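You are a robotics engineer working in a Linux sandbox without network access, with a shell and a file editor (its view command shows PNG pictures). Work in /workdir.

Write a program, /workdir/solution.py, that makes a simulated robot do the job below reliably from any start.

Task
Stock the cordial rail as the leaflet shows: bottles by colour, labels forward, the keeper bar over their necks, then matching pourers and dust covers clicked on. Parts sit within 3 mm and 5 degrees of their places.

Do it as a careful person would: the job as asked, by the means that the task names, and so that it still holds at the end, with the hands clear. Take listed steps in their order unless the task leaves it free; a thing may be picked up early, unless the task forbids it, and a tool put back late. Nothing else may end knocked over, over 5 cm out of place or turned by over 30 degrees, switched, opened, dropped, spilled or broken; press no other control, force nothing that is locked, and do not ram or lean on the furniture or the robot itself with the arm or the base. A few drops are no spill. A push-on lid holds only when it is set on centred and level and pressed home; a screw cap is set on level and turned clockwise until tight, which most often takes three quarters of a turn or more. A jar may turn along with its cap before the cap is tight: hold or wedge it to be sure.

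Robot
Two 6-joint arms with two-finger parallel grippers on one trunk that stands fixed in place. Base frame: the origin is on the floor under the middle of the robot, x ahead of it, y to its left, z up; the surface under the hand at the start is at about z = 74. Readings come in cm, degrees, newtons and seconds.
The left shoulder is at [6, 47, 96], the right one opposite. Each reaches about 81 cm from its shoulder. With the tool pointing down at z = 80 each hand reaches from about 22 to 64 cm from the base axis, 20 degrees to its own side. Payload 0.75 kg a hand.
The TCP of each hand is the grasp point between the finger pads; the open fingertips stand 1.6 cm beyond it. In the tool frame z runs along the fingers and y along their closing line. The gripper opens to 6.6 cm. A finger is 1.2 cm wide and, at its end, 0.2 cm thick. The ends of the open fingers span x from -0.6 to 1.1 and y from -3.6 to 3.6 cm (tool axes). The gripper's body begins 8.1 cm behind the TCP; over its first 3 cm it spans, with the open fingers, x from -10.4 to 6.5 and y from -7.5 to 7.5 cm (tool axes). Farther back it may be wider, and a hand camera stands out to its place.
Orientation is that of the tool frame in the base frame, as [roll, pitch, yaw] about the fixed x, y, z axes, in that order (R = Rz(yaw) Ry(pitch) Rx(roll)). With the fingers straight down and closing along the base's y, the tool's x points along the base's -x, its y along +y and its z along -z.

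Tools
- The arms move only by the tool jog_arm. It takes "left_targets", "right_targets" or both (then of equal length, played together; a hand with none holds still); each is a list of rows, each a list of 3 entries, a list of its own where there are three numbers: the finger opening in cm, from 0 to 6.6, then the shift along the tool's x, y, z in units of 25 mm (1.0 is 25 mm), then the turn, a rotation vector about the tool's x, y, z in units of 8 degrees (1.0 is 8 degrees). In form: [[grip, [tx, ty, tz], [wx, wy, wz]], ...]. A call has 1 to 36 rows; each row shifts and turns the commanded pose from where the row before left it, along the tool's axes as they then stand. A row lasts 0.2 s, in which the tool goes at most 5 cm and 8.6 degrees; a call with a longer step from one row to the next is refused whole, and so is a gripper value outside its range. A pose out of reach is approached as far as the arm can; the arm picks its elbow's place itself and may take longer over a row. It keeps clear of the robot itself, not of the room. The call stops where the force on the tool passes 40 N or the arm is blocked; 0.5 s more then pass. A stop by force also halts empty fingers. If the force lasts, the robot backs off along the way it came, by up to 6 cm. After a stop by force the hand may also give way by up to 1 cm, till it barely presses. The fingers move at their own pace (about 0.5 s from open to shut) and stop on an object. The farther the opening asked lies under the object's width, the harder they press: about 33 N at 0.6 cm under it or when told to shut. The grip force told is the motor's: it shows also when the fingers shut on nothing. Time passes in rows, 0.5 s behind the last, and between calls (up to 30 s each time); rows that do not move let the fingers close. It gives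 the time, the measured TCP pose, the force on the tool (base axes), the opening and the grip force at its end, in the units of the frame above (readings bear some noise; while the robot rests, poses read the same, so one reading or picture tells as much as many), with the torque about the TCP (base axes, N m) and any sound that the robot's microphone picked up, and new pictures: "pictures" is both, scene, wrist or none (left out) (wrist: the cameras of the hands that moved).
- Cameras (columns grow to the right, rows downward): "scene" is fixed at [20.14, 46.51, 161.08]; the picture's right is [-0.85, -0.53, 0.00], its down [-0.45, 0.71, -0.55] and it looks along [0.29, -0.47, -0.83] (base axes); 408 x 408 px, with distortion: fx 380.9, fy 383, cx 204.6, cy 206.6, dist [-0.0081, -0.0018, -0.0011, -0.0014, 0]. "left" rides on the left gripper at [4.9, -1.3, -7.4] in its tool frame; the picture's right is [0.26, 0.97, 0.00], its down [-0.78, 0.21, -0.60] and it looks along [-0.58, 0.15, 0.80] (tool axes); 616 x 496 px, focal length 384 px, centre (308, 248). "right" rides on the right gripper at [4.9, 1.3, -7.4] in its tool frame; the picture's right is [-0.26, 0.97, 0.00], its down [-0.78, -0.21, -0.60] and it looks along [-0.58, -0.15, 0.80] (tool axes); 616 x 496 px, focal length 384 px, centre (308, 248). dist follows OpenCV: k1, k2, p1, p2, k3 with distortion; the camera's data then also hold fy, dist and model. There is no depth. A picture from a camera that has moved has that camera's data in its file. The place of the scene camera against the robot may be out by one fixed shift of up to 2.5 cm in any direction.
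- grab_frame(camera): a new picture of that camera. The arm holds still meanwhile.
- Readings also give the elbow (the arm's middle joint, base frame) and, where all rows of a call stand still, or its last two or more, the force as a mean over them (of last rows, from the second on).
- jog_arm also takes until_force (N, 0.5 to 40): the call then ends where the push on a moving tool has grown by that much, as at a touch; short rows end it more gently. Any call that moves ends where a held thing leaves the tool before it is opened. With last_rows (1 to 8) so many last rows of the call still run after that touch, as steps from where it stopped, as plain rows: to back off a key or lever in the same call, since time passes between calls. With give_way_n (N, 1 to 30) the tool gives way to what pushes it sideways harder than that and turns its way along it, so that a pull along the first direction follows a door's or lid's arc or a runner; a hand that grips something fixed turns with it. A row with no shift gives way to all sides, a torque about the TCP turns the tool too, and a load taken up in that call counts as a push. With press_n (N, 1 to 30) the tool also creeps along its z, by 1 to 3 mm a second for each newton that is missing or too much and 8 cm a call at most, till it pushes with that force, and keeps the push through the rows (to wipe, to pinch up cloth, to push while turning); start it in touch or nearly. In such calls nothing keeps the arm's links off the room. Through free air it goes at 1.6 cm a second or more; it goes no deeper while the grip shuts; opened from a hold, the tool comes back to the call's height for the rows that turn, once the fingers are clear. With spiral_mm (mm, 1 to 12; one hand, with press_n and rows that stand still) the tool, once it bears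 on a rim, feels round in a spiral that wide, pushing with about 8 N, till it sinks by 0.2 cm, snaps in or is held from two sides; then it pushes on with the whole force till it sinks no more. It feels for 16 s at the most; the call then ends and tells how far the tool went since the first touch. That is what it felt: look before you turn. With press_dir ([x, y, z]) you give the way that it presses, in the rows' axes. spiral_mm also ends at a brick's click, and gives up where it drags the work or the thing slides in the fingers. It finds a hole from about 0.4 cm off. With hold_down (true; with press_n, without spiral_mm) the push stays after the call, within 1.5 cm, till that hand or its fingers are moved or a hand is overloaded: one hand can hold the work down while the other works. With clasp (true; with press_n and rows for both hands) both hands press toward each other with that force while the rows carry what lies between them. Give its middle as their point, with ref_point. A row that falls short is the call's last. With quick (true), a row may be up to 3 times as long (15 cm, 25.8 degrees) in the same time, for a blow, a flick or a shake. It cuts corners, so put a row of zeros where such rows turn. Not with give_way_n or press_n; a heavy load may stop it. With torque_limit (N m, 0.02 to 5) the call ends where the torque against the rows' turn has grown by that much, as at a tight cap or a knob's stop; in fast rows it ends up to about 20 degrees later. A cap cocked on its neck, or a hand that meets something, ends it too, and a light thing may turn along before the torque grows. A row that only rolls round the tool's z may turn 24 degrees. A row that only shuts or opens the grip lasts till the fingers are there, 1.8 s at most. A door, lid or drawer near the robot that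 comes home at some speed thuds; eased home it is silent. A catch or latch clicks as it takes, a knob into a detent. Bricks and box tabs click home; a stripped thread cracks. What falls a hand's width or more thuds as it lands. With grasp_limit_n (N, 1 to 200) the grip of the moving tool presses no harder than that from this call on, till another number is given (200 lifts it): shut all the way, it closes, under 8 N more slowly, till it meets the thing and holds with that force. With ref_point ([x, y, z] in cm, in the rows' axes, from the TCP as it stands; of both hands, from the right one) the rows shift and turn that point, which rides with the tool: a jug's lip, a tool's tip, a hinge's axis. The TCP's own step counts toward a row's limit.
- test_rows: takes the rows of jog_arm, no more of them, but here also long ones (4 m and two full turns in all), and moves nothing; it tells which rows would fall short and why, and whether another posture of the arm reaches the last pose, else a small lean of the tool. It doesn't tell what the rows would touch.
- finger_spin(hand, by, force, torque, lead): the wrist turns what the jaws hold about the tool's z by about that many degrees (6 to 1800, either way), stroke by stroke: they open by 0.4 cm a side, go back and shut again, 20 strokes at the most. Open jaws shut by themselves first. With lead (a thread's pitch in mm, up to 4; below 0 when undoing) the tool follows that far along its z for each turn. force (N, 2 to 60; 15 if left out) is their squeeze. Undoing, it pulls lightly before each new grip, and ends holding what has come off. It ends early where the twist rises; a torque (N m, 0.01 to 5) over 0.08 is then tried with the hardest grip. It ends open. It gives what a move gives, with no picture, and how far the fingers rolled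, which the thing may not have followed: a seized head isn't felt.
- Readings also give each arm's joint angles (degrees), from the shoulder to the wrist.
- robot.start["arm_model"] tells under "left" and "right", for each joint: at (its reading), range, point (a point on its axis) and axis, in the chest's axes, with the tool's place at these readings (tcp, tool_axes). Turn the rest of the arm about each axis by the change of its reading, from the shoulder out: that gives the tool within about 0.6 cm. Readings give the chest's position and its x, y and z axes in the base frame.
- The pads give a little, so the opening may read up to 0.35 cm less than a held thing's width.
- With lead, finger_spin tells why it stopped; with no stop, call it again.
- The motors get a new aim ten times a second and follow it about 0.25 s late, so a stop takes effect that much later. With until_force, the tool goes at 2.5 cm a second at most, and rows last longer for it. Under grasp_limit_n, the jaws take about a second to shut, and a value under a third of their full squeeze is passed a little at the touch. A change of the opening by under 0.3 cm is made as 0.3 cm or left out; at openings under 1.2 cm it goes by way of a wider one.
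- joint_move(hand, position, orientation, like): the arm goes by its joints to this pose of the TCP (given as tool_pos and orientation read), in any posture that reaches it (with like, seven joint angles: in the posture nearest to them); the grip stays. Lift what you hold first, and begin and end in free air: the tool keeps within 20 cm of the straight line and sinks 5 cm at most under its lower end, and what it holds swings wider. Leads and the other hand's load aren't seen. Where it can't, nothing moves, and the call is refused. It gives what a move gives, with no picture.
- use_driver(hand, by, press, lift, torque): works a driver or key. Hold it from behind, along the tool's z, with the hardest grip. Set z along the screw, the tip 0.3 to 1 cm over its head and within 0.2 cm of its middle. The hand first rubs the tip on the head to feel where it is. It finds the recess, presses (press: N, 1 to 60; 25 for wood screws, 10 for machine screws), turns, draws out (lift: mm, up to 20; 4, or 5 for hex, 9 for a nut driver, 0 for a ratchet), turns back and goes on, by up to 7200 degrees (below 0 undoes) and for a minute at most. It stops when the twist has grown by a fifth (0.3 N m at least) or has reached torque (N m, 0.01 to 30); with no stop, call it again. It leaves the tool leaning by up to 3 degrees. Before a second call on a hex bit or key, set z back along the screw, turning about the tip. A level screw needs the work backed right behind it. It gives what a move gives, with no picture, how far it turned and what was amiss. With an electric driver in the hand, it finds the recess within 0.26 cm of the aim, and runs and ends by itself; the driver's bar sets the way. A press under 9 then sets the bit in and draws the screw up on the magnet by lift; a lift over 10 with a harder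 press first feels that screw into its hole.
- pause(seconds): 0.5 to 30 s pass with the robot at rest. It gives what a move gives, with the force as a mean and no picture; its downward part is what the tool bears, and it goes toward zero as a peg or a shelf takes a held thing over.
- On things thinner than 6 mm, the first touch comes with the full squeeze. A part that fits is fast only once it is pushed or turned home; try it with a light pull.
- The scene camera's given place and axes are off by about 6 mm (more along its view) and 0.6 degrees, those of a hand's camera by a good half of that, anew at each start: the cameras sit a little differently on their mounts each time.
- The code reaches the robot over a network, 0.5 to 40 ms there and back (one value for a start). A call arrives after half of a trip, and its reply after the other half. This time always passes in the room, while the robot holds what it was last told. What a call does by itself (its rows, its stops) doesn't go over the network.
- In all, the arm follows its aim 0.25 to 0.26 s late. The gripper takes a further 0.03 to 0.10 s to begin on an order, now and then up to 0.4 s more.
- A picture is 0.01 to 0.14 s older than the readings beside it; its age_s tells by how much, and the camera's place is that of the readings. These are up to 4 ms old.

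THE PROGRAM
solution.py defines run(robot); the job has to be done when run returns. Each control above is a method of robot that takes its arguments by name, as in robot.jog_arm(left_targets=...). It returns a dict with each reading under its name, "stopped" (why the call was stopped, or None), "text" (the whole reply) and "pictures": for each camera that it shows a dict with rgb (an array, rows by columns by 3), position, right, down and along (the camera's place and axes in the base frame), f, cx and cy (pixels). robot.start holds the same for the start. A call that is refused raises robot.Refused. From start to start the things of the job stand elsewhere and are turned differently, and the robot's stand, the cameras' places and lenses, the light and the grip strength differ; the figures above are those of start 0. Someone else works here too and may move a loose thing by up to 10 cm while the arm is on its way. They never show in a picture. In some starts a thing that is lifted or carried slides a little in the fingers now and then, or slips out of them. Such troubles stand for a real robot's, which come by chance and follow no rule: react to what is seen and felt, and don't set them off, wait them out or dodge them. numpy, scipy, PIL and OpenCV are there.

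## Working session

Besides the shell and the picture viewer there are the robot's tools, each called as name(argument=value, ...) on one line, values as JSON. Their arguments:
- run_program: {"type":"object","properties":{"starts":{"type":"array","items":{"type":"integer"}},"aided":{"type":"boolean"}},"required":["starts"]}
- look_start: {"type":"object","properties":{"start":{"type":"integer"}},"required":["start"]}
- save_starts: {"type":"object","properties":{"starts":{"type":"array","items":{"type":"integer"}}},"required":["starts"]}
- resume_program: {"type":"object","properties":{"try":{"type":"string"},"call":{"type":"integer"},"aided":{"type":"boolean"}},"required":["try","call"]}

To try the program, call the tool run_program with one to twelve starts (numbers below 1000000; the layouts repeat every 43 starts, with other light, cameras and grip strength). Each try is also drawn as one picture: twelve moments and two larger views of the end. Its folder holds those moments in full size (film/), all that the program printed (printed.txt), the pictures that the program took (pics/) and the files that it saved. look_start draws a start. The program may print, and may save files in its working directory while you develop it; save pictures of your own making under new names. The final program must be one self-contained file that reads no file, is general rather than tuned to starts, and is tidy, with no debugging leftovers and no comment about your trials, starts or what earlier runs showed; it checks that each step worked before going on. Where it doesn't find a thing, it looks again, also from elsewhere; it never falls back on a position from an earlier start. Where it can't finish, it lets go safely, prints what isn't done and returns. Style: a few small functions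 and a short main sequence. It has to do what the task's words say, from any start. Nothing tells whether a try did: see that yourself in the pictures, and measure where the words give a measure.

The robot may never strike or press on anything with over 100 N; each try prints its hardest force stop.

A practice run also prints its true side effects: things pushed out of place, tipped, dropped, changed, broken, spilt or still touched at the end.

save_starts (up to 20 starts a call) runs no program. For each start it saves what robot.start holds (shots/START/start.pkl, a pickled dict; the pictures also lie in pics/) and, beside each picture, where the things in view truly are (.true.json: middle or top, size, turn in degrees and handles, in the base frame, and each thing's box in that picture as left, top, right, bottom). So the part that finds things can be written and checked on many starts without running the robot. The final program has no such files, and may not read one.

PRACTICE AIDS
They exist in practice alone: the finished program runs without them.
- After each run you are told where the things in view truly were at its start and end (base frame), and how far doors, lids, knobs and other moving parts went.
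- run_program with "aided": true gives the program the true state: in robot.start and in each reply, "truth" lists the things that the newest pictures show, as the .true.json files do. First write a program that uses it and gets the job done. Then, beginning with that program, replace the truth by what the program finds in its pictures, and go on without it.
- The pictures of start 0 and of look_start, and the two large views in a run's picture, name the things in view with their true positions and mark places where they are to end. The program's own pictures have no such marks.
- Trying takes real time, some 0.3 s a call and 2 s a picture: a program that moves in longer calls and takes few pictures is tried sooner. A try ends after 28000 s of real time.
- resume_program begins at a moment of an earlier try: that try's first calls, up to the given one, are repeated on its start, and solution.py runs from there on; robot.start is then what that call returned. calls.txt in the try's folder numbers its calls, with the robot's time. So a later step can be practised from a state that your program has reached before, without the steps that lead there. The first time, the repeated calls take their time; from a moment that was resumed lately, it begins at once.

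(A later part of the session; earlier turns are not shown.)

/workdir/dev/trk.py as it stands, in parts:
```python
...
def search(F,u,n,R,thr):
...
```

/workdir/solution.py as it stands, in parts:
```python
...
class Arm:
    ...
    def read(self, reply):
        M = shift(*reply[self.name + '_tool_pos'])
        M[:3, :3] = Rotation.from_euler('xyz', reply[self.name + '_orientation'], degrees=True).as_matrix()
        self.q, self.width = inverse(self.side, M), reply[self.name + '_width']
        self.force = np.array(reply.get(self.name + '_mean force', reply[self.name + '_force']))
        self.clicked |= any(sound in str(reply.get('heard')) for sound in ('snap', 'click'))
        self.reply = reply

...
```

run_program(starts=[116,117,118,119,120,121,122,123,124,125,126,127])

```text
start 116: the program ran to its end; ended at 1447 s after 947 calls; force stops 0; side effects: none; picture: runs/051_start116/film.png
truly, at the start (base frame, cm): cordial rail middle [49.5, 6.4, 81.1], turned -90.0 degrees; keeper bar middle [46.3, -15.0, 76.2], turned -4.0 degrees; apple cordial bottle middle [41.2, 40.6, 81.8], turned -83.0 degrees; cherry cordial bottle middle [51.1, 33.3, 81.8], turned -83.0 degrees; lemon cordial bottle middle [50.1, 41.7, 81.8], turned -83.0 degrees; blueberry cordial bottle middle [42.1, 32.3, 81.8], turned -83.0 degrees; green pourer middle [48.9, -21.7, 78.3], turned -94.0 degrees; green dust cover middle [39.3, -26.1, 75.5], turned 32.0 degrees; red pourer middle [32.6, -22.5, 76.1], turned 150.0 degrees; red dust cover middle [56.8, -30.6, 75.5], turned 71.0 degrees; yellow pourer middle [59.5, -22.7, 76.1], turned 150.0 degrees; yellow dust cover middle [42.5, -27.5, 76.9], turned -94.0 degrees; blue pourer middle [42.9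, -21.3, 78.3], turned -94.0 degrees; blue dust cover middle [48.5, -27.9, 76.9], turned -94.0 degrees; bottle board middle [46.1, 37.0, 74.6], turned -83.0 degrees; pourer board middle [45.9, -21.5, 75.4], turned -94.0 degrees
truly, at the end (base frame, cm): cordial rail middle [49.5, 6.4, 81.1], turned -90.0 degrees; keeper bar middle [49.6, 6.5, 87.0], turned 90.0 degrees; apple cordial bottle middle [49.5, 15.8, 81.8], turned -89.0 degrees; cherry cordial bottle middle [49.6, 9.6, 81.8], turned -90.0 degrees; lemon cordial bottle middle [49.5, 3.4, 81.8], turned -90.0 degrees; blueberry cordial bottle middle [49.5, -2.8, 81.8], turned -92.0 degrees; green pourer middle [49.5, 15.8, 90.3], turned -95.0 degrees; green dust cover middle [49.5, 15.8, 92.1], turned -167.0 degrees; red pourer middle [49.6, 9.6, 90.3], turned -172.0 degrees; red dust cover middle [49.6, 9.6, 92.1], turned -128.0 degrees; yellow pourer middle [49.5, 3.4, 90.3], turned 59.0 degrees; yellow dust cover middle [49.5, 3.4, 92.1], turned 17.0 degrees; blue pourer middle [49.5, -2.8, 90.3], turned 172.0 degrees; blue dust cover middle [49.5, -2.8, 92.1], turned 25.0 degrees; bottle board middle [46.1, 37.0, 74.6], turned -83.0 degrees; sugar tin middle [53.5, -51.0, 74.9], turned -90.0 degrees
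seat: the blue bottle is not where it was
The rail is stocked.

start 117: the program ran to its end; ended at 1730 s after 1146 calls; force stops 0; side effects: none; picture: runs/051_start117/film.png
truly, at the start (base frame, cm): cordial rail middle [47.4, 2.9, 81.1], turned -24.0 degrees; keeper bar middle [44.4, -14.8, 76.2], turned -2.0 degrees; apple cordial bottle middle [42.2, 42.0, 81.8], turned -114.0 degrees; cherry cordial bottle middle [47.0, 30.6, 81.8], turned -114.0 degrees; lemon cordial bottle middle [50.4, 38.3, 81.8], turned -114.0 degrees; blueberry cordial bottle middle [38.8, 34.3, 81.8], turned -114.0 degrees; green pourer middle [47.2, -21.3, 78.3], turned -92.0 degrees; green dust cover middle [35.0, -27.2, 76.9], turned -92.0 degrees; red pourer middle [35.2, -21.0, 78.3], turned -92.0 degrees; red dust cover middle [63.1, -23.9, 74.7], turned -88.0 degrees; yellow pourer middle [53.2, -21.5, 78.3], turned -92.0 degrees; yellow dust cover middle [41.0, -27.4, 76.9], turned -92.0 degrees; blue pourer middle [41.2, -21.2, 78.3], turned -92.0 degrees; blue dust cover middle [47.0, -26.3, 75.5], turned 169.0 degrees; pourer board middle [44.2, -21.3, 75.4], turned -92.0 degrees; bottle board middle [44.6, 36.3, 74.6], turned -114.0 degrees
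truly, at the end (base frame, cm): cordial rail middle [47.4, 2.9, 81.1], turned -24.0 degrees; keeper bar middle [47.5, 2.9, 87.0], turned -24.0 degrees; apple cordial bottle middle [39.0, 6.8, 81.8], turned -26.0 degrees; cherry cordial bottle middle [44.7, 4.2, 81.8], turned -24.0 degrees; lemon cordial bottle middle [50.4, 1.7, 81.8], turned -23.0 degrees; blueberry cordial bottle middle [56.0, -0.9, 81.8], turned -26.0 degrees; green pourer middle [39.0, 6.8, 90.3], turned 45.0 degrees; green dust cover middle [39.0, 6.8, 92.1], turned 37.0 degrees; red pourer middle [44.7, 4.2, 90.3], turned -141.0 degrees; red dust cover middle [44.7, 4.2, 92.1], turned -93.0 degrees; yellow pourer middle [50.4, 1.7, 90.3], turned 8.0 degrees; yellow dust cover middle [50.4, 1.7, 92.1], turned -155.0 degrees; blue pourer middle [56.0, -0.9, 90.3], turned -154.0 degrees; blue dust cover middle [56.0, -0.9, 92.1], turned -95.0 degrees; bottle board middle [44.6, 36.3, 74.6], turned -114.0 degrees; sugar tin middle [53.5, -51.0, 74.9], turned -90.0 degrees
seat: the yellow bottle does not sit right
seat: the blue dust cover did not go in
The rail is stocked.

start 118: the program ran to its end; ended at 1902 s after 1189 calls; force stops 0; side effects: none; picture: runs/051_start118/film.png
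truly, at the start (base frame, cm): cordial rail middle [48.9, 7.4, 81.1], turned 55.0 degrees; keeper bar middle [44.1, -14.9, 76.2], turned 2.0 degrees; apple cordial bottle middle [38.9, 43.6, 81.8], turned -90.0 degrees; cherry cordial bottle middle [47.9, 35.2, 81.8], turned -90.0 degrees; lemon cordial bottle middle [47.9, 43.6, 81.8], turned -90.0 degrees; blueberry cordial bottle middle [38.9, 35.2, 81.8], turned -90.0 degrees; green pourer middle [47.3, -21.2, 78.3], turned -88.0 degrees; green dust cover middle [35.5, -27.9, 76.9], turned -88.0 degrees; red pourer middle [29.3, -25.9, 75.3], turned -66.0 degrees; red dust cover middle [59.2, -27.3, 75.4], turned -61.0 degrees; yellow pourer middle [56.2, -24.9, 76.1], turned -105.0 degrees; yellow dust cover middle [43.0, -26.3, 75.5], turned 48.0 degrees; blue pourer middle [41.3, -21.5, 78.3], turned -88.0 degrees; blue dust cover middle [46.4, -26.1, 75.5], turned 157.0 degrees; pourer board middle [44.3, -21.4, 75.4], turned -88.0 degrees
truly, at the end (base frame, cm): cordial rail middle [48.9, 7.4, 81.1], turned 55.0 degrees; keeper bar middle [49.0, 7.5, 87.0], turned 55.0 degrees; apple cordial bottle middle [43.6, -0.1, 81.8], turned 54.0 degrees; cherry cordial bottle middle [47.1, 5.0, 81.8], turned 56.0 degrees; lemon cordial bottle middle [50.8, 10.0, 81.8], turned 55.0 degrees; blueberry cordial bottle middle [54.4, 15.0, 81.8], turned 56.0 degrees; green pourer middle [43.6, -0.1, 90.3], turned 70.0 degrees; green dust cover middle [43.6, -0.1, 92.1], turned 30.0 degrees; red pourer middle [47.1, 5.0, 90.3], turned -158.0 degrees; red dust cover middle [47.1, 5.0, 92.1], turned -58.0 degrees; yellow pourer middle [50.8, 10.0, 90.3], turned -74.0 degrees; yellow dust cover middle [50.8, 10.0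, 92.1], turned -6.0 degrees; blue pourer middle [54.4, 15.0, 90.3], turned 82.0 degrees; blue dust cover middle [54.4, 15.0, 92.1], turned -12.0 degrees; bottle board middle [43.4, 39.4, 74.6], turned -90.0 degrees; sugar tin middle [53.5, -51.0, 74.9], turned -90.0 degrees
seat: the green bottle does not sit right
seat: the red bottle does not sit right
seat: the yellow pourer is not where it was
The rail is stocked.

start 119: the program ran to its end; ended at 1591 s after 1030 calls; force stops 0; side effects: none; picture: runs/051_start119/film.png
truly, at the start (base frame, cm): cordial rail middle [41.0, 4.6, 81.1], turned 77.0 degrees; keeper bar middle [40.5, -15.5, 76.2], turned 0.0 degrees; apple cordial bottle middle [35.9, 37.9, 81.8], turned -77.0 degrees; cherry cordial bottle middle [46.6, 31.7, 81.8], turned -77.0 degrees; lemon cordial bottle middle [44.7, 39.9, 81.8], turned -77.0 degrees; blueberry cordial bottle middle [37.8, 29.7, 81.8], turned -77.0 degrees; green pourer middle [43.5, -22.0, 78.3], turned -90.0 degrees; green dust cover middle [31.5, -28.2, 76.9], turned -90.0 degrees; red pourer middle [31.5, -22.0, 78.3], turned -90.0 degrees; red dust cover middle [49.6, -25.4, 75.5], turned 146.0 degrees; yellow pourer middle [60.0, -24.3, 75.9], turned -54.0 degrees; yellow dust cover middle [35.0, -27.5, 75.5], turned -88.0 degrees; blue pourer middle [37.5, -22.0, 78.3], turned -90.0 degrees; blue dust cover middle [43.5, -28.2, 76.9], turned -90.0 degrees; pourer board middle [40.5, -22.0, 75.4], turned -90.0 degrees; bottle board middle [41.3, 34.8, 74.6], turned -77.0 degrees
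truly, at the end (base frame, cm): cordial rail middle [33.1, 8.8, 81.1], turned 71.0 degrees; keeper bar middle [33.0, 8.9, 87.0], turned -109.0 degrees; apple cordial bottle middle [30.1, 0.1, 81.8], turned 71.0 degrees; cherry cordial bottle middle [32.1, 5.8, 81.8], turned 70.0 degrees; lemon cordial bottle middle [34.2, 11.7, 81.8], turned 71.0 degrees; blueberry cordial bottle middle [36.2, 17.6, 81.8], turned 72.0 degrees; green pourer middle [30.1, 0.1, 90.3], turned 42.0 degrees; green dust cover middle [30.1, 0.1, 92.1], turned 162.0 degrees; red pourer middle [32.1, 5.8, 90.3], turned 109.0 degrees; red dust cover middle [32.1, 5.8, 92.1], turned -60.0 degrees; yellow pourer middle [34.2, 11.7, 90.3], turned -137.0 degrees; yellow dust cover middle [34.2, 11.7, 92.1], turned 170.0 degrees; blue pourer middle [36.2, 17.6, 90.3], turned 24.0 degrees; blue dust cover middle [36.2, 17.6, 92.1], turned 34.0 degrees; bottle board middle [41.3, 34.8, 74.6], turned -77.0 degrees; sugar tin middle [48.5, -51.0, 74.9], turned -90.0 degrees
seat: the rail is not where it was
The rail is stocked.

start 120: the program ran to its end; ended at 1605 s after 1044 calls; force stops 0; side effects: none; picture: runs/051_start120/film.png
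truly, at the start (base frame, cm): cordial rail middle [52.8, 3.4, 81.1], turned -55.0 degrees; keeper bar middle [50.5, -15.5, 76.2], turned 0.0 degrees; apple cordial bottle middle [44.5, 38.7, 81.8], turned -72.0 degrees; cherry cordial bottle middle [55.6, 33.5, 81.8], turned -72.0 degrees; lemon cordial bottle middle [53.0, 41.5, 81.8], turned -72.0 degrees; blueberry cordial bottle middle [47.1, 30.7, 81.8], turned -72.0 degrees; green pourer middle [53.5, -22.0, 78.3], turned -90.0 degrees; green dust cover middle [44.4, -27.5, 75.5], turned 87.0 degrees; red pourer middle [41.5, -22.0, 78.3], turned -90.0 degrees; red dust cover middle [58.7, -24.8, 75.5], turned -72.0 degrees; yellow pourer middle [68.7, -25.0, 75.3], turned -152.0 degrees; yellow dust cover middle [49.6, -27.1, 75.5], turned 29.0 degrees; blue pourer middle [47.5, -22.0, 78.3], turned -90.0 degrees; blue dust cover middle [54.3, -25.6, 75.5], turned 41.0 degrees; pourer board middle [50.5, -22.0, 75.4], turned -90.0 degrees; bottle board middle [50.1, 36.1, 74.6], turned -72.0 degrees
truly, at the end (base frame, cm): cordial rail middle [52.8, 3.4, 81.1], turned -55.0 degrees; keeper bar middle [52.9, 3.4, 87.0], turned 125.0 degrees; apple cordial bottle middle [47.7, 11.1, 81.8], turned -53.0 degrees; cherry cordial bottle middle [51.2, 6.0, 81.8], turned -56.0 degrees; lemon cordial bottle middle [54.7, 0.9, 81.8], turned -54.0 degrees; blueberry cordial bottle middle [58.2, -4.2, 81.8], turned -57.0 degrees; green pourer middle [47.7, 11.1, 90.3], turned -117.0 degrees; green dust cover middle [47.7, 11.1, 92.1], turned -118.0 degrees; red pourer middle [51.2, 6.0, 90.3], turned 38.0 degrees; red dust cover middle [51.2, 6.0, 92.1], turned 58.0 degrees; yellow pourer middle [54.7, 0.9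, 90.3], turned -107.0 degrees; yellow dust cover middle [54.7, 0.9, 92.1], turned -140.0 degrees; blue pourer middle [58.2, -4.2, 90.3], turned 11.0 degrees; blue dust cover middle [58.2, -4.2, 92.1], turned -80.0 degrees; bottle board middle [50.1, 36.1, 74.6], turned -72.0 degrees; pourer board middle [50.3, -22.0, 75.4], turned -90.0 degrees
seat: no hand can take the red dust cover
seat: the fingers missed the blue dust cover
The rail is stocked.

start 121: the program ran to its end; ended at 1725 s after 1118 calls; force stops 0; side effects: none; picture: runs/051_start121/film.png
truly, at the start (base frame, cm): cordial rail middle [51.9, 9.1, 81.1], turned 29.0 degrees; keeper bar middle [52.4, -15.0, 76.2], turned -4.0 degrees; apple cordial bottle middle [42.7, 36.7, 81.8], turned -62.0 degrees; cherry cordial bottle middle [54.6, 33.5, 81.8], turned -62.0 degrees; lemon cordial bottle middle [50.6, 40.9, 81.8], turned -62.0 degrees; blueberry cordial bottle middle [46.7, 29.3, 81.8], turned -62.0 degrees; green pourer middle [54.8, -21.7, 78.3], turned -94.0 degrees; green dust cover middle [44.1, -25.3, 75.5], turned 151.0 degrees; red pourer middle [36.7, -23.6, 75.8], turned -128.0 degrees; red dust cover middle [57.9, -29.6, 75.5], turned -104.0 degrees; yellow pourer middle [61.4, -26.1, 76.1], turned -116.0 degrees; yellow dust cover middle [48.4, -27.4, 76.9], turned -94.0 degrees; blue pourer middle [48.9, -21.2, 78.3], turned -94.0 degrees; blue dust cover middle [54.4, -27.9, 76.9], turned -94.0 degrees; pourer board middle [51.9, -21.4, 75.4], turned -94.0 degrees; bottle board middle [48.7, 35.1, 74.6], turned -62.0 degrees
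truly, at the end (base frame, cm): cordial rail middle [51.9, 9.1, 81.1], turned 29.0 degrees; keeper bar middle [51.9, 9.1, 87.0], turned 29.0 degrees; apple cordial bottle middle [43.7, 4.4, 81.8], turned 30.0 degrees; cherry cordial bottle middle [49.2, 7.5, 81.8], turned 27.0 degrees; lemon cordial bottle middle [54.5, 10.6, 81.8], turned 29.0 degrees; blueberry cordial bottle middle [59.9, 13.6, 81.8], turned 30.0 degrees; green pourer middle [43.7, 4.4, 90.3], turned -102.0 degrees; green dust cover middle [43.7, 4.4, 92.1], turned -158.0 degrees; red pourer middle [49.2, 7.5, 90.3], turned -75.0 degrees; red dust cover middle [49.2, 7.5, 92.1], turned -74.0 degrees; yellow pourer middle [54.5, 10.6, 90.3], turned -59.0 degrees; yellow dust cover middle [54.5, 10.6, 92.1], turned -41.0 degrees; blue pourer middle [59.9, 13.6, 90.3], turned 38.0 degrees; blue dust cover middle [59.9, 13.6, 92.1], turned 87.0 degrees; bottle board middle [48.7, 35.1, 74.6], turned -62.0 degrees; sugar tin middle [58.5, -51.0, 74.9], turned -90.0 degrees
seat: the blue bottle does not sit right
seat: the blue dust cover had to be set down for another grasp
The rail is stocked.

start 122: the program ran to its end; ended at 1818 s after 1197 calls; force stops 0; side effects: none; picture: runs/051_start122/film.png
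truly, at the start (base frame, cm): cordial rail middle [54.4, 9.5, 81.1], turned -72.0 degrees; keeper bar middle [51.6, -15.6, 76.2], turned -5.0 degrees; apple cordial bottle middle [46.5, 38.9, 81.8], turned -81.0 degrees; cherry cordial bottle middle [56.7, 31.9, 81.8], turned -81.0 degrees; lemon cordial bottle middle [55.4, 40.2, 81.8], turned -81.0 degrees; blueberry cordial bottle middle [47.8, 30.6, 81.8], turned -81.0 degrees; green pourer middle [54.0, -22.3, 78.3], turned -95.0 degrees; green dust cover middle [37.4, -25.2, 75.5], turned -176.0 degrees; red pourer middle [42.0, -21.3, 78.3], turned -95.0 degrees; red dust cover middle [62.2, -30.1, 75.5], turned 64.0 degrees; yellow pourer middle [64.3, -24.6, 76.1], turned 143.0 degrees; yellow dust cover middle [47.5, -28.0, 76.9], turned -95.0 degrees; blue pourer middle [48.0, -21.8, 78.3], turned -95.0 degrees; blue dust cover middle [55.6, -27.6, 75.5], turned 58.0 degrees; pourer board middle [51.0, -22.1, 75.4], turned -95.0 degrees; bottle board middle [51.6, 35.4, 74.6], turned -81.0 degrees
truly, at the end (base frame, cm): cordial rail middle [54.4, 9.5, 81.1], turned -72.0 degrees; keeper bar middle [54.4, 9.4, 87.0], turned 108.0 degrees; apple cordial bottle middle [51.4, 18.3, 81.8], turned -69.0 degrees; cherry cordial bottle middle [53.5, 12.4, 81.8], turned -72.0 degrees; lemon cordial bottle middle [55.4, 6.5, 81.8], turned -71.0 degrees; blueberry cordial bottle middle [57.4, 0.6, 81.8], turned -70.0 degrees; green pourer middle [51.4, 18.3, 90.3], turned 69.0 degrees; green dust cover middle [51.4, 18.3, 92.1], turned -16.0 degrees; red pourer middle [53.5, 12.4, 90.3], turned -108.0 degrees; red dust cover middle [53.5, 12.4, 92.1], turned -133.0 degrees; yellow pourer middle [55.4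, 6.5, 90.3], turned -1.0 degrees; yellow dust cover middle [55.4, 6.5, 92.1], turned -1.0 degrees; blue pourer middle [57.4, 0.6, 90.3], turned 149.0 degrees; blue dust cover middle [57.4, 0.6, 92.1], turned -175.0 degrees; bottle board middle [51.5, 35.4, 74.6], turned -81.0 degrees; sugar tin middle [58.5, -51.0, 74.9], turned -90.0 degrees
seat: the yellow bottle does not sit right
seat: the red pourer is not where it was
The rail is stocked.

start 123: the program ran to its end; ended at 2355 s after 1530 calls; force stops 0; side effects: none; picture: runs/051_start123/film.png
truly, at the start (base frame, cm): cordial rail middle [49.0, 22.4, 81.1], turned 41.0 degrees; keeper bar middle [46.4, -4.5, 76.2], turned -2.0 degrees; apple cordial bottle middle [39.3, 50.8, 81.8], turned -90.0 degrees; cherry cordial bottle middle [48.3, 42.3, 81.8], turned -90.0 degrees; lemon cordial bottle middle [48.3, 50.7, 81.8], turned -90.0 degrees; blueberry cordial bottle middle [39.3, 42.4, 81.8], turned -90.0 degrees; green pourer middle [49.1, -11.1, 78.3], turned -92.0 degrees; green dust cover middle [38.6, -16.3, 75.5], turned 146.0 degrees; red pourer middle [32.8, -12.5, 76.1], turned -117.0 degrees; red dust cover middle [58.6, -18.8, 75.5], turned 57.0 degrees; yellow pourer middle [60.8, -13.7, 75.3], turned 96.0 degrees; yellow dust cover middle [42.9, -17.1, 76.9], turned -92.0 degrees; blue pourer middle [43.1, -10.9, 78.3], turned -92.0 degrees; blue dust cover middle [48.9, -17.3, 76.9], turned -92.0 degrees; bottle board middle [43.8, 46.5, 74.6], turned -90.0 degrees; pourer board middle [46.1, -11.0, 75.4], turned -92.0 degrees
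truly, at the end (base frame, cm): cordial rail middle [49.0, 22.4, 81.1], turned 41.0 degrees; keeper bar middle [49.1, 22.4, 87.0], turned 41.0 degrees; apple cordial bottle middle [42.1, 16.3, 81.8], turned 42.0 degrees; cherry cordial bottle middle [46.8, 20.3, 81.8], turned 45.0 degrees; lemon cordial bottle middle [51.4, 24.4, 81.8], turned 39.0 degrees; blueberry cordial bottle middle [55.9, 28.5, 81.8], turned 41.0 degrees; green pourer middle [42.1, 16.3, 90.3], turned -56.0 degrees; green dust cover middle [42.1, 16.3, 92.1], turned -110.0 degrees; red dust cover middle [46.8, 20.3, 92.1], turned -85.0 degrees; yellow dust cover middle [51.4, 24.4, 92.1], turned -18.0 degrees; blue dust cover middle [55.9, 28.5, 92.1], turned -161.0 degrees; bottle board middle [43.7, 46.5, 74.6], turned -90.0 degrees; sugar tin middle [53.5, -41.0, 74.9], turned -90.0 degrees
seat: the blue bottle does not sit right
seat: the blue bottle does not sit right
seat: the blue bottle does not sit right
seat: the yellow bottle does not sit right
seat: the left arm stopped: stopped in row 4 (left hand): the held thing left the tool; the commanded pose is now the measured one
seat: the green pourer did not go in
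seat: the yellow pourer had to be set down for another grasp
seat: the yellow dust cover had to be set down for another grasp
seat: the blue dust cover had to be set down for another grasp
The rail is stocked.

start 124: the program ran to its end; ended at 1760 s after 1123 calls; force stops 0; side effects: none; picture: runs/051_start124/film.png
truly, at the start (base frame, cm): cordial rail middle [46.9, 14.9, 81.1], turned 29.0 degrees; keeper bar middle [47.2, -8.0, 76.2], turned -8.0 degrees; apple cordial bottle middle [40.0, 43.2, 81.8], turned -101.0 degrees; cherry cordial bottle middle [47.2, 33.2, 81.8], turned -101.0 degrees; lemon cordial bottle middle [48.8, 41.5, 81.8], turned -101.0 degrees; blueberry cordial bottle middle [38.3, 35.0, 81.8], turned -101.0 degrees; green pourer middle [49.2, -14.9, 78.3], turned -98.0 degrees; green dust cover middle [39.8, -18.6, 75.5], turned 62.0 degrees; red pourer middle [29.0, -13.5, 75.3], turned -122.0 degrees; red dust cover middle [55.7, -20.2, 75.5], turned 1.0 degrees; yellow pourer middle [55.1, -15.7, 78.3], turned -98.0 degrees; yellow dust cover middle [42.4, -20.2, 76.9], turned -98.0 degrees; blue pourer middle [43.3, -14.0, 78.3], turned -98.0 degrees; blue dust cover middle [51.5, -19.3, 75.5], turned 72.0 degrees; pourer board middle [46.2, -14.5, 75.4], turned -98.0 degrees; bottle board middle [43.6, 38.2, 74.6], turned -101.0 degrees
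truly, at the end (base frame, cm): cordial rail middle [46.9, 14.9, 81.1], turned 29.0 degrees; keeper bar middle [47.0, 14.9, 87.0], turned -151.0 degrees; apple cordial bottle middle [38.7, 10.3, 81.8], turned 28.0 degrees; cherry cordial bottle middle [44.2, 13.4, 81.8], turned 30.0 degrees; lemon cordial bottle middle [49.8, 16.3, 81.8], turned 26.0 degrees; blueberry cordial bottle middle [55.2, 19.3, 81.8], turned 28.0 degrees; green pourer middle [38.7, 10.3, 90.3], turned -143.0 degrees; green dust cover middle [38.7, 10.3, 92.1], turned -112.0 degrees; red pourer middle [44.2, 13.4, 90.3], turned -95.0 degrees; red dust cover middle [44.2, 13.4, 92.1], turned -118.0 degrees; yellow pourer middle [49.8, 16.3, 90.3], turned -33.0 degrees; yellow dust cover middle [49.8, 16.3, 92.1], turned -137.0 degrees; blue pourer middle [55.2, 19.3, 90.3], turned -108.0 degrees; blue dust cover middle [55.2, 19.3, 92.1], turned -20.0 degrees; bottle board middle [43.6, 38.2, 74.6], turned -101.0 degrees; sugar tin middle [53.5, -51.0, 74.9], turned -90.0 degrees
seat: the yellow bottle does not sit right
seat: the fingers missed the blue dust cover
The rail is stocked.

start 125: the program ran to its end; ended at 1747 s after 1136 calls; force stops 0; side effects: none; picture: runs/051_start125/film.png
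truly, at the start (base frame, cm): cordial rail middle [52.5, 9.8, 81.1], turned 163.0 degrees; keeper bar middle [50.3, -9.5, 76.2], turned 1.0 degrees; apple cordial bottle middle [42.6, 42.8, 81.8], turned -82.0 degrees; cherry cordial bottle middle [52.7, 35.8, 81.8], turned -82.0 degrees; lemon cordial bottle middle [51.5, 44.1, 81.8], turned -82.0 degrees; blueberry cordial bottle middle [43.8, 34.5, 81.8], turned -82.0 degrees; green pourer middle [53.4, -15.9, 78.3], turned -89.0 degrees; green dust cover middle [36.9, -20.6, 75.5], turned 157.0 degrees; red pourer middle [36.6, -16.3, 76.1], turned 136.0 degrees; red dust cover middle [67.1, -24.4, 74.7], turned 1.0 degrees; yellow pourer middle [64.8, -14.8, 76.1], turned 126.0 degrees; yellow dust cover middle [47.5, -22.2, 76.9], turned -89.0 degrees; blue pourer middle [47.4, -16.0, 78.3], turned -89.0 degrees; blue dust cover middle [54.9, -20.4, 75.5], turned 96.0 degrees; pourer board middle [50.4, -16.0, 75.4], turned -89.0 degrees
truly, at the end (base frame, cm): cordial rail middle [52.5, 9.8, 81.1], turned 163.0 degrees; keeper bar middle [52.5, 9.8, 87.0], turned 163.0 degrees; apple cordial bottle middle [61.4, 7.2, 81.8], turned 163.0 degrees; cherry cordial bottle middle [55.5, 8.9, 81.8], turned 163.0 degrees; lemon cordial bottle middle [49.4, 10.8, 81.8], turned 163.0 degrees; blueberry cordial bottle middle [43.6, 12.6, 81.8], turned 163.0 degrees; green pourer middle [61.4, 7.2, 90.3], turned -38.0 degrees; green dust cover middle [61.4, 7.2, 92.1], turned -99.0 degrees; red pourer middle [55.5, 8.9, 90.3], turned -94.0 degrees; red dust cover middle [55.5, 8.9, 92.1], turned 165.0 degrees; yellow pourer middle [49.4, 10.8, 90.3], turned 18.0 degrees; yellow dust cover middle [49.4, 10.8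, 92.1], turned -154.0 degrees; blue pourer middle [43.6, 12.6, 90.3], turned 1.0 degrees; blue dust cover middle [43.6, 12.6, 92.1], turned -111.0 degrees; bottle board middle [47.6, 39.4, 74.6], turned -82.0 degrees; sugar tin middle [58.5, -46.0, 74.9], turned -90.0 degrees
seat: the red bottle does not sit right
The rail is stocked.

start 126: the program ran to its end; ended at 1898 s after 1227 calls; force stops 0; side effects: none; picture: runs/051_start126/film.png
truly, at the start (base frame, cm): cordial rail middle [47.7, 10.7, 81.1], turned 34.0 degrees; keeper bar middle [44.4, -13.4, 76.2], turned 11.0 degrees; apple cordial bottle middle [41.0, 43.0, 81.8], turned -80.0 degrees; cherry cordial bottle middle [51.3, 36.2, 81.8], turned -80.0 degrees; lemon cordial bottle middle [49.9, 44.5, 81.8], turned -80.0 degrees; blueberry cordial bottle middle [42.5, 34.7, 81.8], turned -80.0 degrees; green pourer middle [48.6, -19.2, 78.3], turned -79.0 degrees; green dust cover middle [33.7, -27.7, 75.5], turned -98.0 degrees; red pourer middle [36.8, -21.5, 78.3], turned -79.0 degrees; red dust cover middle [55.7, -24.2, 76.9], turned -79.0 degrees; yellow pourer middle [63.0, -19.4, 75.3], turned -46.0 degrees; yellow dust cover middle [43.9, -26.4, 76.9], turned -79.0 degrees; blue pourer middle [42.7, -20.4, 78.3], turned -79.0 degrees; blue dust cover middle [49.8, -25.3, 76.9], turned -79.0 degrees; pourer board middle [45.7, -19.8, 75.4], turned -79.0 degrees; bottle board middle [46.2, 39.6, 74.6], turned -80.0 degrees
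truly, at the end (base frame, cm): cordial rail middle [47.7, 10.7, 81.1], turned 34.0 degrees; keeper bar middle [47.7, 10.8, 87.0], turned 33.0 degrees; apple cordial bottle middle [39.9, 5.6, 81.8], turned 34.0 degrees; cherry cordial bottle middle [45.0, 9.1, 81.8], turned 33.0 degrees; lemon cordial bottle middle [50.2, 12.3, 81.8], turned 36.0 degrees; blueberry cordial bottle middle [55.5, 15.9, 81.8], turned 37.0 degrees; green pourer middle [39.9, 5.6, 90.3], turned 5.0 degrees; green dust cover middle [39.9, 5.6, 92.1], turned -52.0 degrees; red pourer middle [45.0, 9.1, 90.3], turned 63.0 degrees; red dust cover middle [45.0, 9.1, 92.1], turned -111.0 degrees; yellow pourer middle [50.2, 12.3, 90.3], turned -100.0 degrees; yellow dust cover middle [50.2, 12.3, 92.1], turned -141.0 degrees; blue pourer middle [55.5, 15.9, 90.3], turned 93.0 degrees; blue dust cover middle [55.5, 15.9, 92.1], turned 38.0 degrees; bottle board middle [46.2, 39.6, 74.6], turned -80.0 degrees; sugar tin middle [53.5, -51.0, 74.9], turned -90.0 degrees
seat: the red bottle does not sit right
seat: the green pourer did not go in
seat: the blue dust cover had to be set down for another grasp
The rail is stocked.

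start 127: the program ran to its end; ended at 1989 s after 1293 calls; force stops 0; side effects: none; picture: runs/051_start127/film.png
truly, at the start (base frame, cm): cordial rail middle [51.8, 4.9, 81.1], turned -113.0 degrees; keeper bar middle [50.5, -15.5, 76.2], turned 0.0 degrees; apple cordial bottle middle [46.8, 36.7, 81.8], turned -89.0 degrees; cherry cordial bottle middle [55.9, 28.5, 81.8], turned -89.0 degrees; lemon cordial bottle middle [55.8, 36.9, 81.8], turned -89.0 degrees; blueberry cordial bottle middle [46.9, 28.3, 81.8], turned -89.0 degrees; green pourer middle [53.5, -22.0, 78.3], turned -90.0 degrees; green dust cover middle [37.9, -27.6, 75.5], turned 147.0 degrees; red pourer middle [38.3, -19.3, 76.1], turned 77.0 degrees; red dust cover middle [61.6, -30.6, 75.4], turned 16.0 degrees; yellow pourer middle [59.5, -22.0, 78.3], turned -90.0 degrees; yellow dust cover middle [50.4, -26.3, 75.5], turned -172.0 degrees; blue pourer middle [46.0, -24.8, 76.1], turned 93.0 degrees; blue dust cover middle [53.5, -28.2, 76.9], turned -90.0 degrees; bottle board middle [51.4, 32.6, 74.6], turned -89.0 degrees; pourer board middle [50.5, -22.0, 75.4], turned -90.0 degrees
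truly, at the end (base frame, cm): cordial rail middle [51.8, 4.9, 81.1], turned -113.0 degrees; keeper bar middle [51.9, 4.9, 87.0], turned 67.0 degrees; apple cordial bottle middle [55.5, 13.3, 81.8], turned -113.0 degrees; cherry cordial bottle middle [53.0, 7.7, 81.8], turned -114.0 degrees; lemon cordial bottle middle [50.6, 2.0, 81.8], turned -113.0 degrees; blueberry cordial bottle middle [48.2, -3.7, 81.8], turned -115.0 degrees; green pourer middle [55.5, 13.3, 90.3], turned 10.0 degrees; green dust cover middle [55.5, 13.3, 92.1], turned -61.0 degrees; red pourer middle [53.0, 7.7, 90.3], turned 48.0 degrees; red dust cover middle [53.0, 7.7, 92.1], turned -133.0 degrees; yellow pourer middle [50.6, 2.0, 90.3], turned -25.0 degrees; yellow dust cover middle [50.6, 2.0, 92.1], turned -147.0 degrees; blue pourer middle [48.2, -3.7, 90.3], turned 59.0 degrees; blue dust cover middle [48.2, -3.7, 92.1], turned 8.0 degrees; bottle board middle [51.4, 32.6, 74.6], turned -89.0 degrees; sugar tin middle [58.5, -51.0, 74.9], turned -90.0 degrees
seat: the blue bottle does not sit right
seat: the blue bottle does not sit right
seat: the blue bottle does not sit right
The rail is stocked.
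```

```bash
cd /workdir; cp solution.py sol_bak9/solution_051.py; cat dev/hist.py | head -40; python3 - <<'EOF'
import glob,re
wrap=lambda a:(a+180)%360-180
for p in sorted(glob.glob('runs/04[289]*/out.txt')+glob.glob('runs/050*/out.txt')):
    L=open(p).read().split('\n');o=[]
    rail=next(l for l in L if '   rail [' in l);ry=float(re.search(r'yaw (\S+)',rail).group(1));ty=float(re.search(r'\], (\S+), \d+\)',rail).group(1));ty=ry+wrap(2*(ty-ry))/2
    for l in L:
        m=re.search(r'DONE (locate|pick|carry|aim|insert|release) (\w+) bottle .* yaw (\S+) tilt .*\], (\S+), \d+\)',l)
        if m:
            if m.group(1)=='locate': o=[m.group(2)]
            o.append(f'{m.group(1)[:3]} {wrap(float(m.group(4))-float(m.group(3))+ry-ty):.1f}'+(f' ({wrap(float(m.group(4))-ty):.0f})' if m.group(1) in('aim','insert','release') else ''))
        if 'ROUTE' in l and 'bottle' in l: o.append(re.search(r'-> (tilt \d+)',l).group(1) if '-> tilt' in l else '?')
        if 'LABEL' in l: lab=l.split('err')[1]
        if 'FAIL check_seat' in l and 'bottle' in l: print(p[5:-8],*o,'check err',lab)
EOF
```

```text
"""hist.py run x y yaw [from to]: label angles of the seated bottles in each picture of an unaided run"""
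import sys,glob,os,json
exec(open('/workdir/dev/off.py').read())
from PIL import Image
from multiprocessing import Pool
run=sys.argv[1];X,Y,YAW=map(float,sys.argv[2:5]);A,B=(int(sys.argv[5]),int(sys.argv[6])) if len(sys.argv)>5 else (0,9999)
p=glob.glob(f'/workdir/runs/{run}*')[0]
grabs=[c for c in (l.split() for l in open(p+'/calls.txt')) if c[3]=='grab_frame']
fs=sorted((f for f in glob.glob(p+'/pics/*.png') if not os.path.basename(f).startswith('000')),key=lambda f:int(os.path.basename(f).split('_')[0]))
def one(cf):
    c,f=cf;b=Bench(Rob);j=json.load(open(f[:-3]+'json'));arm=b.left if 'left' in os.path.basename(f) else b.right
    C=shift(*j['position']);C[:3,:3]=Rotation.from_matrix(np.c_[j['right'],j['down'],j['along']]).as_matrix()
    arm.q=inverse(arm.side,C@inv(arm.mount));arm.width=6.6
    v=View(arm,np.array(Image.open(f).convert('RGB')))
    b.rail.put(shift(X,Y,TABLE)@turn(2,YAW))
    for t in b.bottles: t.put(b.rail.pose@t.seat,b.rail)
    if v.sees(apply(b.rail.pose,b.rail.outline)).mean()<.25: return
    wr=v.tool@shift(z=-HAND)
    fits=[b.fit_rail([v],wr@twist(np.r_[rng.normal(size=3)*2.5*(i>0),rng.normal(size=3)*.5*(i>0)])@inv(wr)@b.rail.pose,[3,3,3,1.5,1.5,1.5],30) for i in range(14)]
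    fit=best(fits)
    if not fit or fit.share<.55: return
    fit=b.fit_rail([v],fit.pose,[3,3,3,1.5,1.5,1.5],7) or fit
    v.fix=b.rail.pose@inv(fit.pose);out=f'{c[0]:>5} {c[1]:>7} {os.path.basename(f):16} rail {fit.count:4} {fit.share:.2f}'
    for t in b.bottles:
        bl=[s.grown(.4) for s in b.solids(t)]
        g=Fit([v],t.labelled,t.pose,[.3,.3,8,.3,.3,.2],11,bl);e=(inv(t.pose)@v.camera)[:3,3]*[1,1,0];face=(t.LABEL_ENDS@e).max()/norm(e)
        out+=f' | {t.colour[0]} {untwist(inv(t.pose)@g.pose)[2]:5.1f} d{g.doubt[2]:.1f} f{face:.2f}' if g.doubt[2]<1.2 and g.share>.45 else ' | '+' '*18
    return out
with Pool(8) as P:
    for o in P.imap(one,[cf for cf in zip(grabs,fs) if A<=int(cf[0][0])<=B]):
        if o: print(o,flush=True)
042_start37 blue loc -0.2 tilt 10 pic -0.1 car 0.0 aim -5.0 (-5) ins -5.4 (-5) rel -5.4 (-5) check err  -1.2
042_start37 green loc 1.5 tilt 2 pic 1.1 car 4.9 aim 5.1 (5) ins 5.1 (5) rel 5.1 (5) check err  0.2
042_start39 green loc 0.4 tilt 40 pic 0.8 tilt 40 car 7.0 aim 7.0 (7) ins 7.1 (7) rel 7.1 (7) check err  -0.1
042_start40 blue loc 0.4 tilt 17 pic -0.2 car 4.1 aim 4.0 (4) ins 5.1 (5) rel 4.1 (4) check err  -0.5
042_start40 green loc 0.3 tilt 8 pic 0.0 car 0.2 aim -3.1 (-3) ins -3.4 (-3) rel -3.4 (-3) check err  -0.7
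042_start42 blue loc 0.9 tilt 50 pic 0.6 car 8.7 aim 8.0 (8) ins 8.9 (9) rel 8.9 (9) check err  -0.3
042_start42 blue loc 1.1 tilt 32 pic 2.0 car 3.8 aim 3.5 (3) ins 4.1 (4) rel 4.1 (4) check err  -0.4
042_start42 blue loc 1.7 tilt 33 pic -0.4 car 0.2 aim 0.2 (0) ins -2.0 (-2) rel -2.0 (-2) check err  -0.9
042_start42 red loc 0.4 tilt 33 pic 2.5 car 3.2 aim 3.9 (4) ins 4.0 (4) rel 5.0 (5) check err  -0.5
042_start43 yellow loc -0.1 tilt 17 pic -0.7 car -2.0 aim -2.0 (-2) ins -3.0 (-3) rel -3.0 (-3) check err  -0.2
042_start43 red loc 0.2 tilt 11 pic -0.4 car -3.0 aim -3.0 (-3) ins -4.0 (-4) rel -4.0 (-4) check err  -0.9
042_start43 red loc 1.2 tilt 14 pic -1.4 car -1.8 aim -1.8 (-2) ins -1.8 (-2) rel -1.8 (-2) check err  -1.3
042_start43 green loc -0.3 tilt 9 pic 0.3 car 1.0 aim 5.1 (5) ins 5.1 (5) rel 5.1 (5) check err  -0.9
042_start46 green loc -1.0 tilt 44 pic -0.9 car -12.0 aim -12.2 (-12) ins -11.9 (-12) rel -11.9 (-12) check err  -0.5
042_start72 yellow loc 18.6 tilt 0 pic 17.7 car 16.0 aim 16.0 (16) ins 15.2 (15) rel 15.2 (15) check err  0.2
042_start72 blue loc 0.9 tilt 0 pic 1.5 car 1.3 aim 2.1 (2) ins 2.1 (2) rel 2.1 (2) check err  0.5
042_start77 yellow loc -1.0 tilt 38 pic 0.4 car 0.7 aim 0.8 (1) ins 2.9 (3) rel 2.9 (3) check err  0.5
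042_start77 green loc -0.2 tilt 12 pic 1.6 car 1.8 aim 2.0 (2) ins 1.9 (2) rel 2.9 (3) check err  -0.0
048_start101 blue loc 0.6 tilt 32 pic 2.0 car 2.1 aim 3.0 (3) ins 2.1 (2) rel 3.1 (3) check err  -0.6
048_start108 yellow loc 0.2 tilt 15 pic 0.1 car 4.0 aim 4.4 (4) ins 4.5 (4) rel 5.5 (5) check err  -0.5
048_start109 green loc -0.2 tilt 47 pic -0.5 car -0.7 aim -0.8 (-1) ins -1.8 (-2) rel -1.8 (-2) check err  -0.5
049_start101 blue loc 0.0 tilt 31 pic -2.8 car -3.3 aim -3.1 (-3) ins -3.6 (-4) rel -3.6 (-4) check err  0.2
049_start101 yellow loc -0.6 tilt 19 pic -3.9 car -3.9 aim -3.9 (-4) ins -4.6 (-5) rel -5.6 (-6) check err  1.7
049_start101 red loc 0.0 tilt 9 pic 0.3 car 6.2 aim 6.3 (6) ins 7.1 (7) rel 7.1 (7) check err  -0.2
049_start101 red loc 0.3 tilt 9 pic 0.4 car -4.2 aim -4.1 (-4) ins -4.6 (-5) rel -4.6 (-5) check err  -0.7
049_start112 blue loc -11.9 tilt 15 pic -11.6 car -12.0 aim -12.0 (-12) ins -12.0 (-12) rel -12.0 (-12) check err  -0.9
049_start113 blue loc -0.2 tilt 11 pic 0.2 car 4.1 aim 4.0 (4) ins 5.1 (5) rel 5.1 (5) check err  0.2
049_start114 blue loc 1.9 tilt 13 pic 2.5 car 7.9 aim 7.8 (8) ins 9.7 (10) rel 10.7 (11) check err  -0.7
050_start114 green loc 1.0 tilt 27 pic 0.6 car 1.1 aim 2.0 (2) ins 2.4 (3) rel 2.4 (3) check err  -0.2
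050_start114 red loc -0.1 tilt 20 pic 0.0 car 0.0 aim -4.0 (-4) ins -5.2 (-5) rel -5.2 (-5) check err  0.9
```

View /workdir/runs/051_start123/film.png

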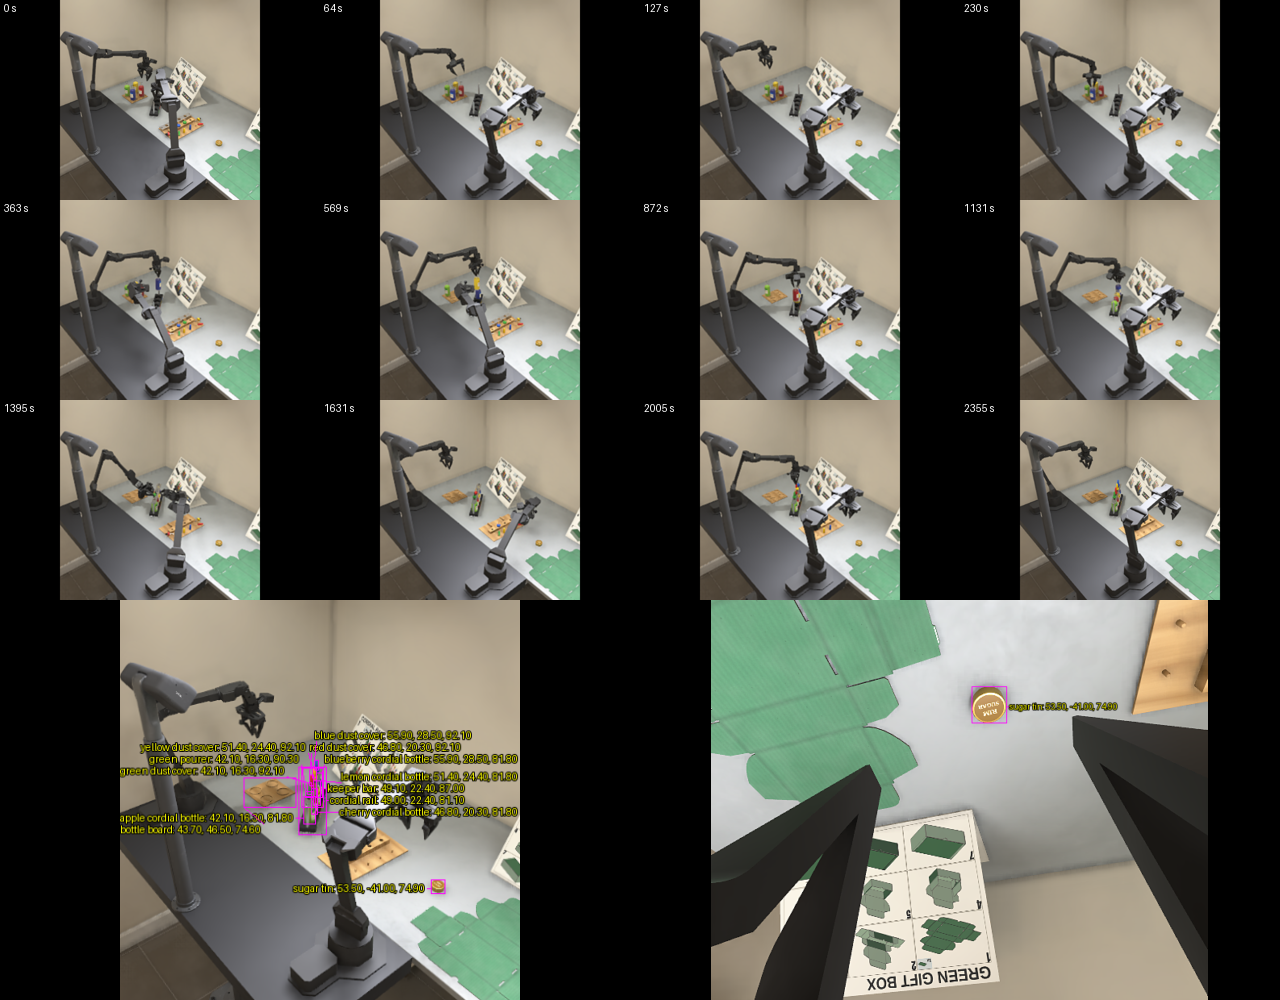

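```bash
cd /workdir && sed -i 's/Pool(8)/Pool(2)/' dev/hist.py; grep -c . runs/051_start123/calls.txt; time OMP_NUM_THREADS=1 timeout 550 python3 dev/hist.py 051_start123 49.0 22.4 41 440 1530 | cut -c1-130
```

```text
1530
  469   779.8 512_left.png     rail   70 0.66 |                    |                    |                    |                   
  573   938.2 620_left.png     rail  189 0.61 |                    |                    |                    |                   
  575   946.6 622_left.png     rail  230 0.64 |                    | r   3.4 d0.6 f1.00 |                    |                   
  612   997.0 660_right.png    rail  145 0.59 |                    | r   4.0 d0.7 f1.00 |                    |                   
  647  1042.2 696_left.png     rail  174 0.72 |                    |                    |                    |                   
  651  1051.5 700_left.png     rail  194 0.84 | g   0.7 d0.6 f0.99 |                    |                    |                   
  653  1055.5 702_left.png     rail  270 0.82 | g   0.8 d0.4 f0.99 |                    |                    |                   
  655  1058.8 704_left.png     rail  202 0.72 |                    |                    |                    |                   
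  659  1069.5 708_left.png     rail  263 0.72 | g   1.4 d0.2 f0.92 | r   2.3 d0.5 f0.99 | y  -3.8 d0.6 f1.00 |                   
  661  1073.5 711_left.png     rail  340 0.82 |                    |                    |                    |                   
  664  1082.4 714_right.png    rail  214 0.73 |                    | r   3.7 d0.5 f0.90 | y  -2.8 d0.5 f0.98 | b   6.5 d0.7 f1.00
  668  1096.0 718_left.png     rail  377 0.71 |                    |                    |                    |                   
  673  1100.3 723_left.png     rail  400 0.76 |                    |                    |                    |                   
  704  1136.4 755_right.png    rail  246 0.55 |                    |                    | y  -4.0 d0.5 f0.82 |                   
  706  1141.7 757_right.png    rail  172 0.60 |                    |                    |                    |                   
  733  1176.3 784_left.png     rail  177 0.78 |                    |                    |                    |                   
  738  1194.3 790_left.png     rail  282 0.73 | g   1.4 d0.3 f0.83 | r   2.7 d0.4 f0.96 | y  -3.6 d0.6 f0.99 | b  -0.3 d0.8 f1.00
  740  1198.3 792_left.png     rail  159 0.73 |                    |                    |                    | b   0.6 d1.0 f0.92
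  743  1207.9 795_right.png    rail  234 0.75 |                    | r   3.8 d0.5 f0.94 | y  -2.7 d0.6 f0.99 | b   0.5 d0.7 f1.00
  745  1211.3 797_right.png    rail  428 0.86 | g   1.6 d0.6 f0.85 | r   3.0 d0.6 f0.91 | y  -2.7 d1.0 f0.95 | b  -0.5 d1.1 f0.97
  747  1214.8 799_right.png    rail   49 0.64 | g  -3.7 d1.0 f0.93 |                    |                    |                   
  783  1264.4 836_right.png    rail  436 0.59 |                    |                    |                    | b  -0.8 d0.6 f0.97
  812  1313.4 865_left.png     rail  319 0.65 |                    |                    |                    |                   
  814  1317.6 867_left.png     rail  384 0.62 |                    |                    |                    |                   
  861  1395.0 916_right.png    rail  197 0.61 |                    | r   3.4 d0.5 f0.87 |                    |                   
  883  1428.1 938_right.png    rail  119 0.57 |                    | r   3.8 d0.5 f0.88 |                    |                   
  891  1449.5 946_right.png    rail  142 0.76 |                    |                    |                    |                   
  893  1456.1 948_right.png    rail  127 0.61 |                    |                    |                    |                   
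  901  1468.9 957_right.png    rail  140 0.72 |                    |                    |                    |                   
  979  1588.3 1036_right.png   rail  298 0.59 |                    |                    |                    | b  -0.3 d0.6 f0.96
 1006  1623.3 1063_right.png   rail  201 0.82 | g   2.3 d0.8 f0.64 | r   1.5 d0.8 f0.73 |                    |                   
 1052  1691.6 1110_left.png    rail  270 0.79 | g   1.0 d0.3 f0.93 | r   2.9 d0.6 f0.98 | y  -3.6 d0.7 f1.00 | b  -0.0 d0.9 f1.00
 1163  1860.8 1223_right.png   rail  327 0.92 | g   1.1 d0.9 f0.99 | r   3.5 d1.1 f1.00 | y  -2.5 d1.2 f1.00 |                   
 1352  2124.3 1415_left.png    rail   30 1.00 |                    |                    |                    |                   
 1471  2282.3 1535_left.png    rail  177 0.80 | g  -0.2 d0.7 f0.98 |                    |                    |                   
real	1m9.244s
user	2m13.014s
sys	0m0.723s
```

```bash
cd /workdir && python3 - <<'EOF'
import glob,re,numpy as np,collections
E=collections.defaultdict(list)
for p in sorted(glob.glob('runs/04[0289]*/out.txt')+glob.glob('runs/050*/out.txt')):
    L=open(p).read().split('\n')
    for i,l in enumerate(L):
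        m=re.search(r'LABEL (\w+) bottle extra (\d+) err (\S+)',l)
        if m and m.group(3)!='None':
            k='check' if 'check_seat' in L[i+1] else 'locate';E[k].append(float(m.group(3)));E[k+' '+m.group(1)].append(float(m.group(3)));E[k+' extra '+m.group(2)].append(float(m.group(3)))
for k in sorted(E):
    v=np.array(E[k]);w=v[abs(v)<5];print(k,len(v),'mean',w.mean().round(2),'sd',w.std().round(2),'range',w.min(),w.max(),'big',v[abs(v)>=5])
EOF
OMP_NUM_THREADS=1 timeout 550 python3 dev/hist.py 051_start127 51.8 4.9 -113 60 330 | cut -c1-130;  OMP_NUM_THREADS=1 timeout 550 python3 dev/hist.py 051_start123 49.0 22.4 41 60 330 | cut -c1-130
```

```text
check 230 mean -0.08 sd 0.81 range -4.0 2.6 big []
check blue 59 mean -0.29 sd 0.81 range -3.0 1.6 big []
check extra 0 80 mean 0.08 sd 0.93 range -3.0 2.6 big []
check extra 1 63 mean -0.16 sd 0.65 range -3.0 0.9 big []
check extra 2 57 mean -0.15 sd 0.76 range -2.4 1.7 big []
check extra 3 23 mean -0.28 sd 0.89 range -4.0 0.7 big []
check extra 4 7 mean 0.13 sd 0.22 range -0.2 0.5 big []
check green 59 mean -0.22 sd 0.82 range -4.0 1.7 big []
check red 59 mean 0.08 sd 0.62 range -1.3 1.7 big []
check yellow 53 mean 0.14 sd 0.91 range -2.8 2.6 big []
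locate 202 mean -0.25 sd 0.76 range -2.1 2.2 big [  9.5  -6.3 -18.6  11.9]
locate blue 51 mean -0.34 sd 0.98 range -2.1 2.2 big [11.9]
locate extra 0 103 mean -0.31 sd 0.82 range -2.0 2.2 big []
locate extra 1 44 mean -0.12 sd 0.67 range -1.3 1.4 big [-18.6]
locate extra 2 40 mean -0.28 sd 0.74 range -2.1 1.2 big [-6.3]
locate extra 3 15 mean -0.09 sd 0.53 range -1.0 1.1 big [ 9.5 11.9]
locate green 53 mean -0.31 sd 0.68 range -1.5 1.0 big [9.5]
locate red 52 mean -0.18 sd 0.6 range -1.5 1.1 big []
locate yellow 46 mean -0.15 sd 0.72 range -1.7 1.3 big [ -6.3 -18.6]
  238   482.6 273_right.png    rail  160 0.77 |                    |                    |                    |                   
  241   484.7 276_right.png    rail  155 0.72 |                    |                    |                    |                   
  321   595.6 360_left.png     rail   51 0.93 |                    |                    |                    |                   
```

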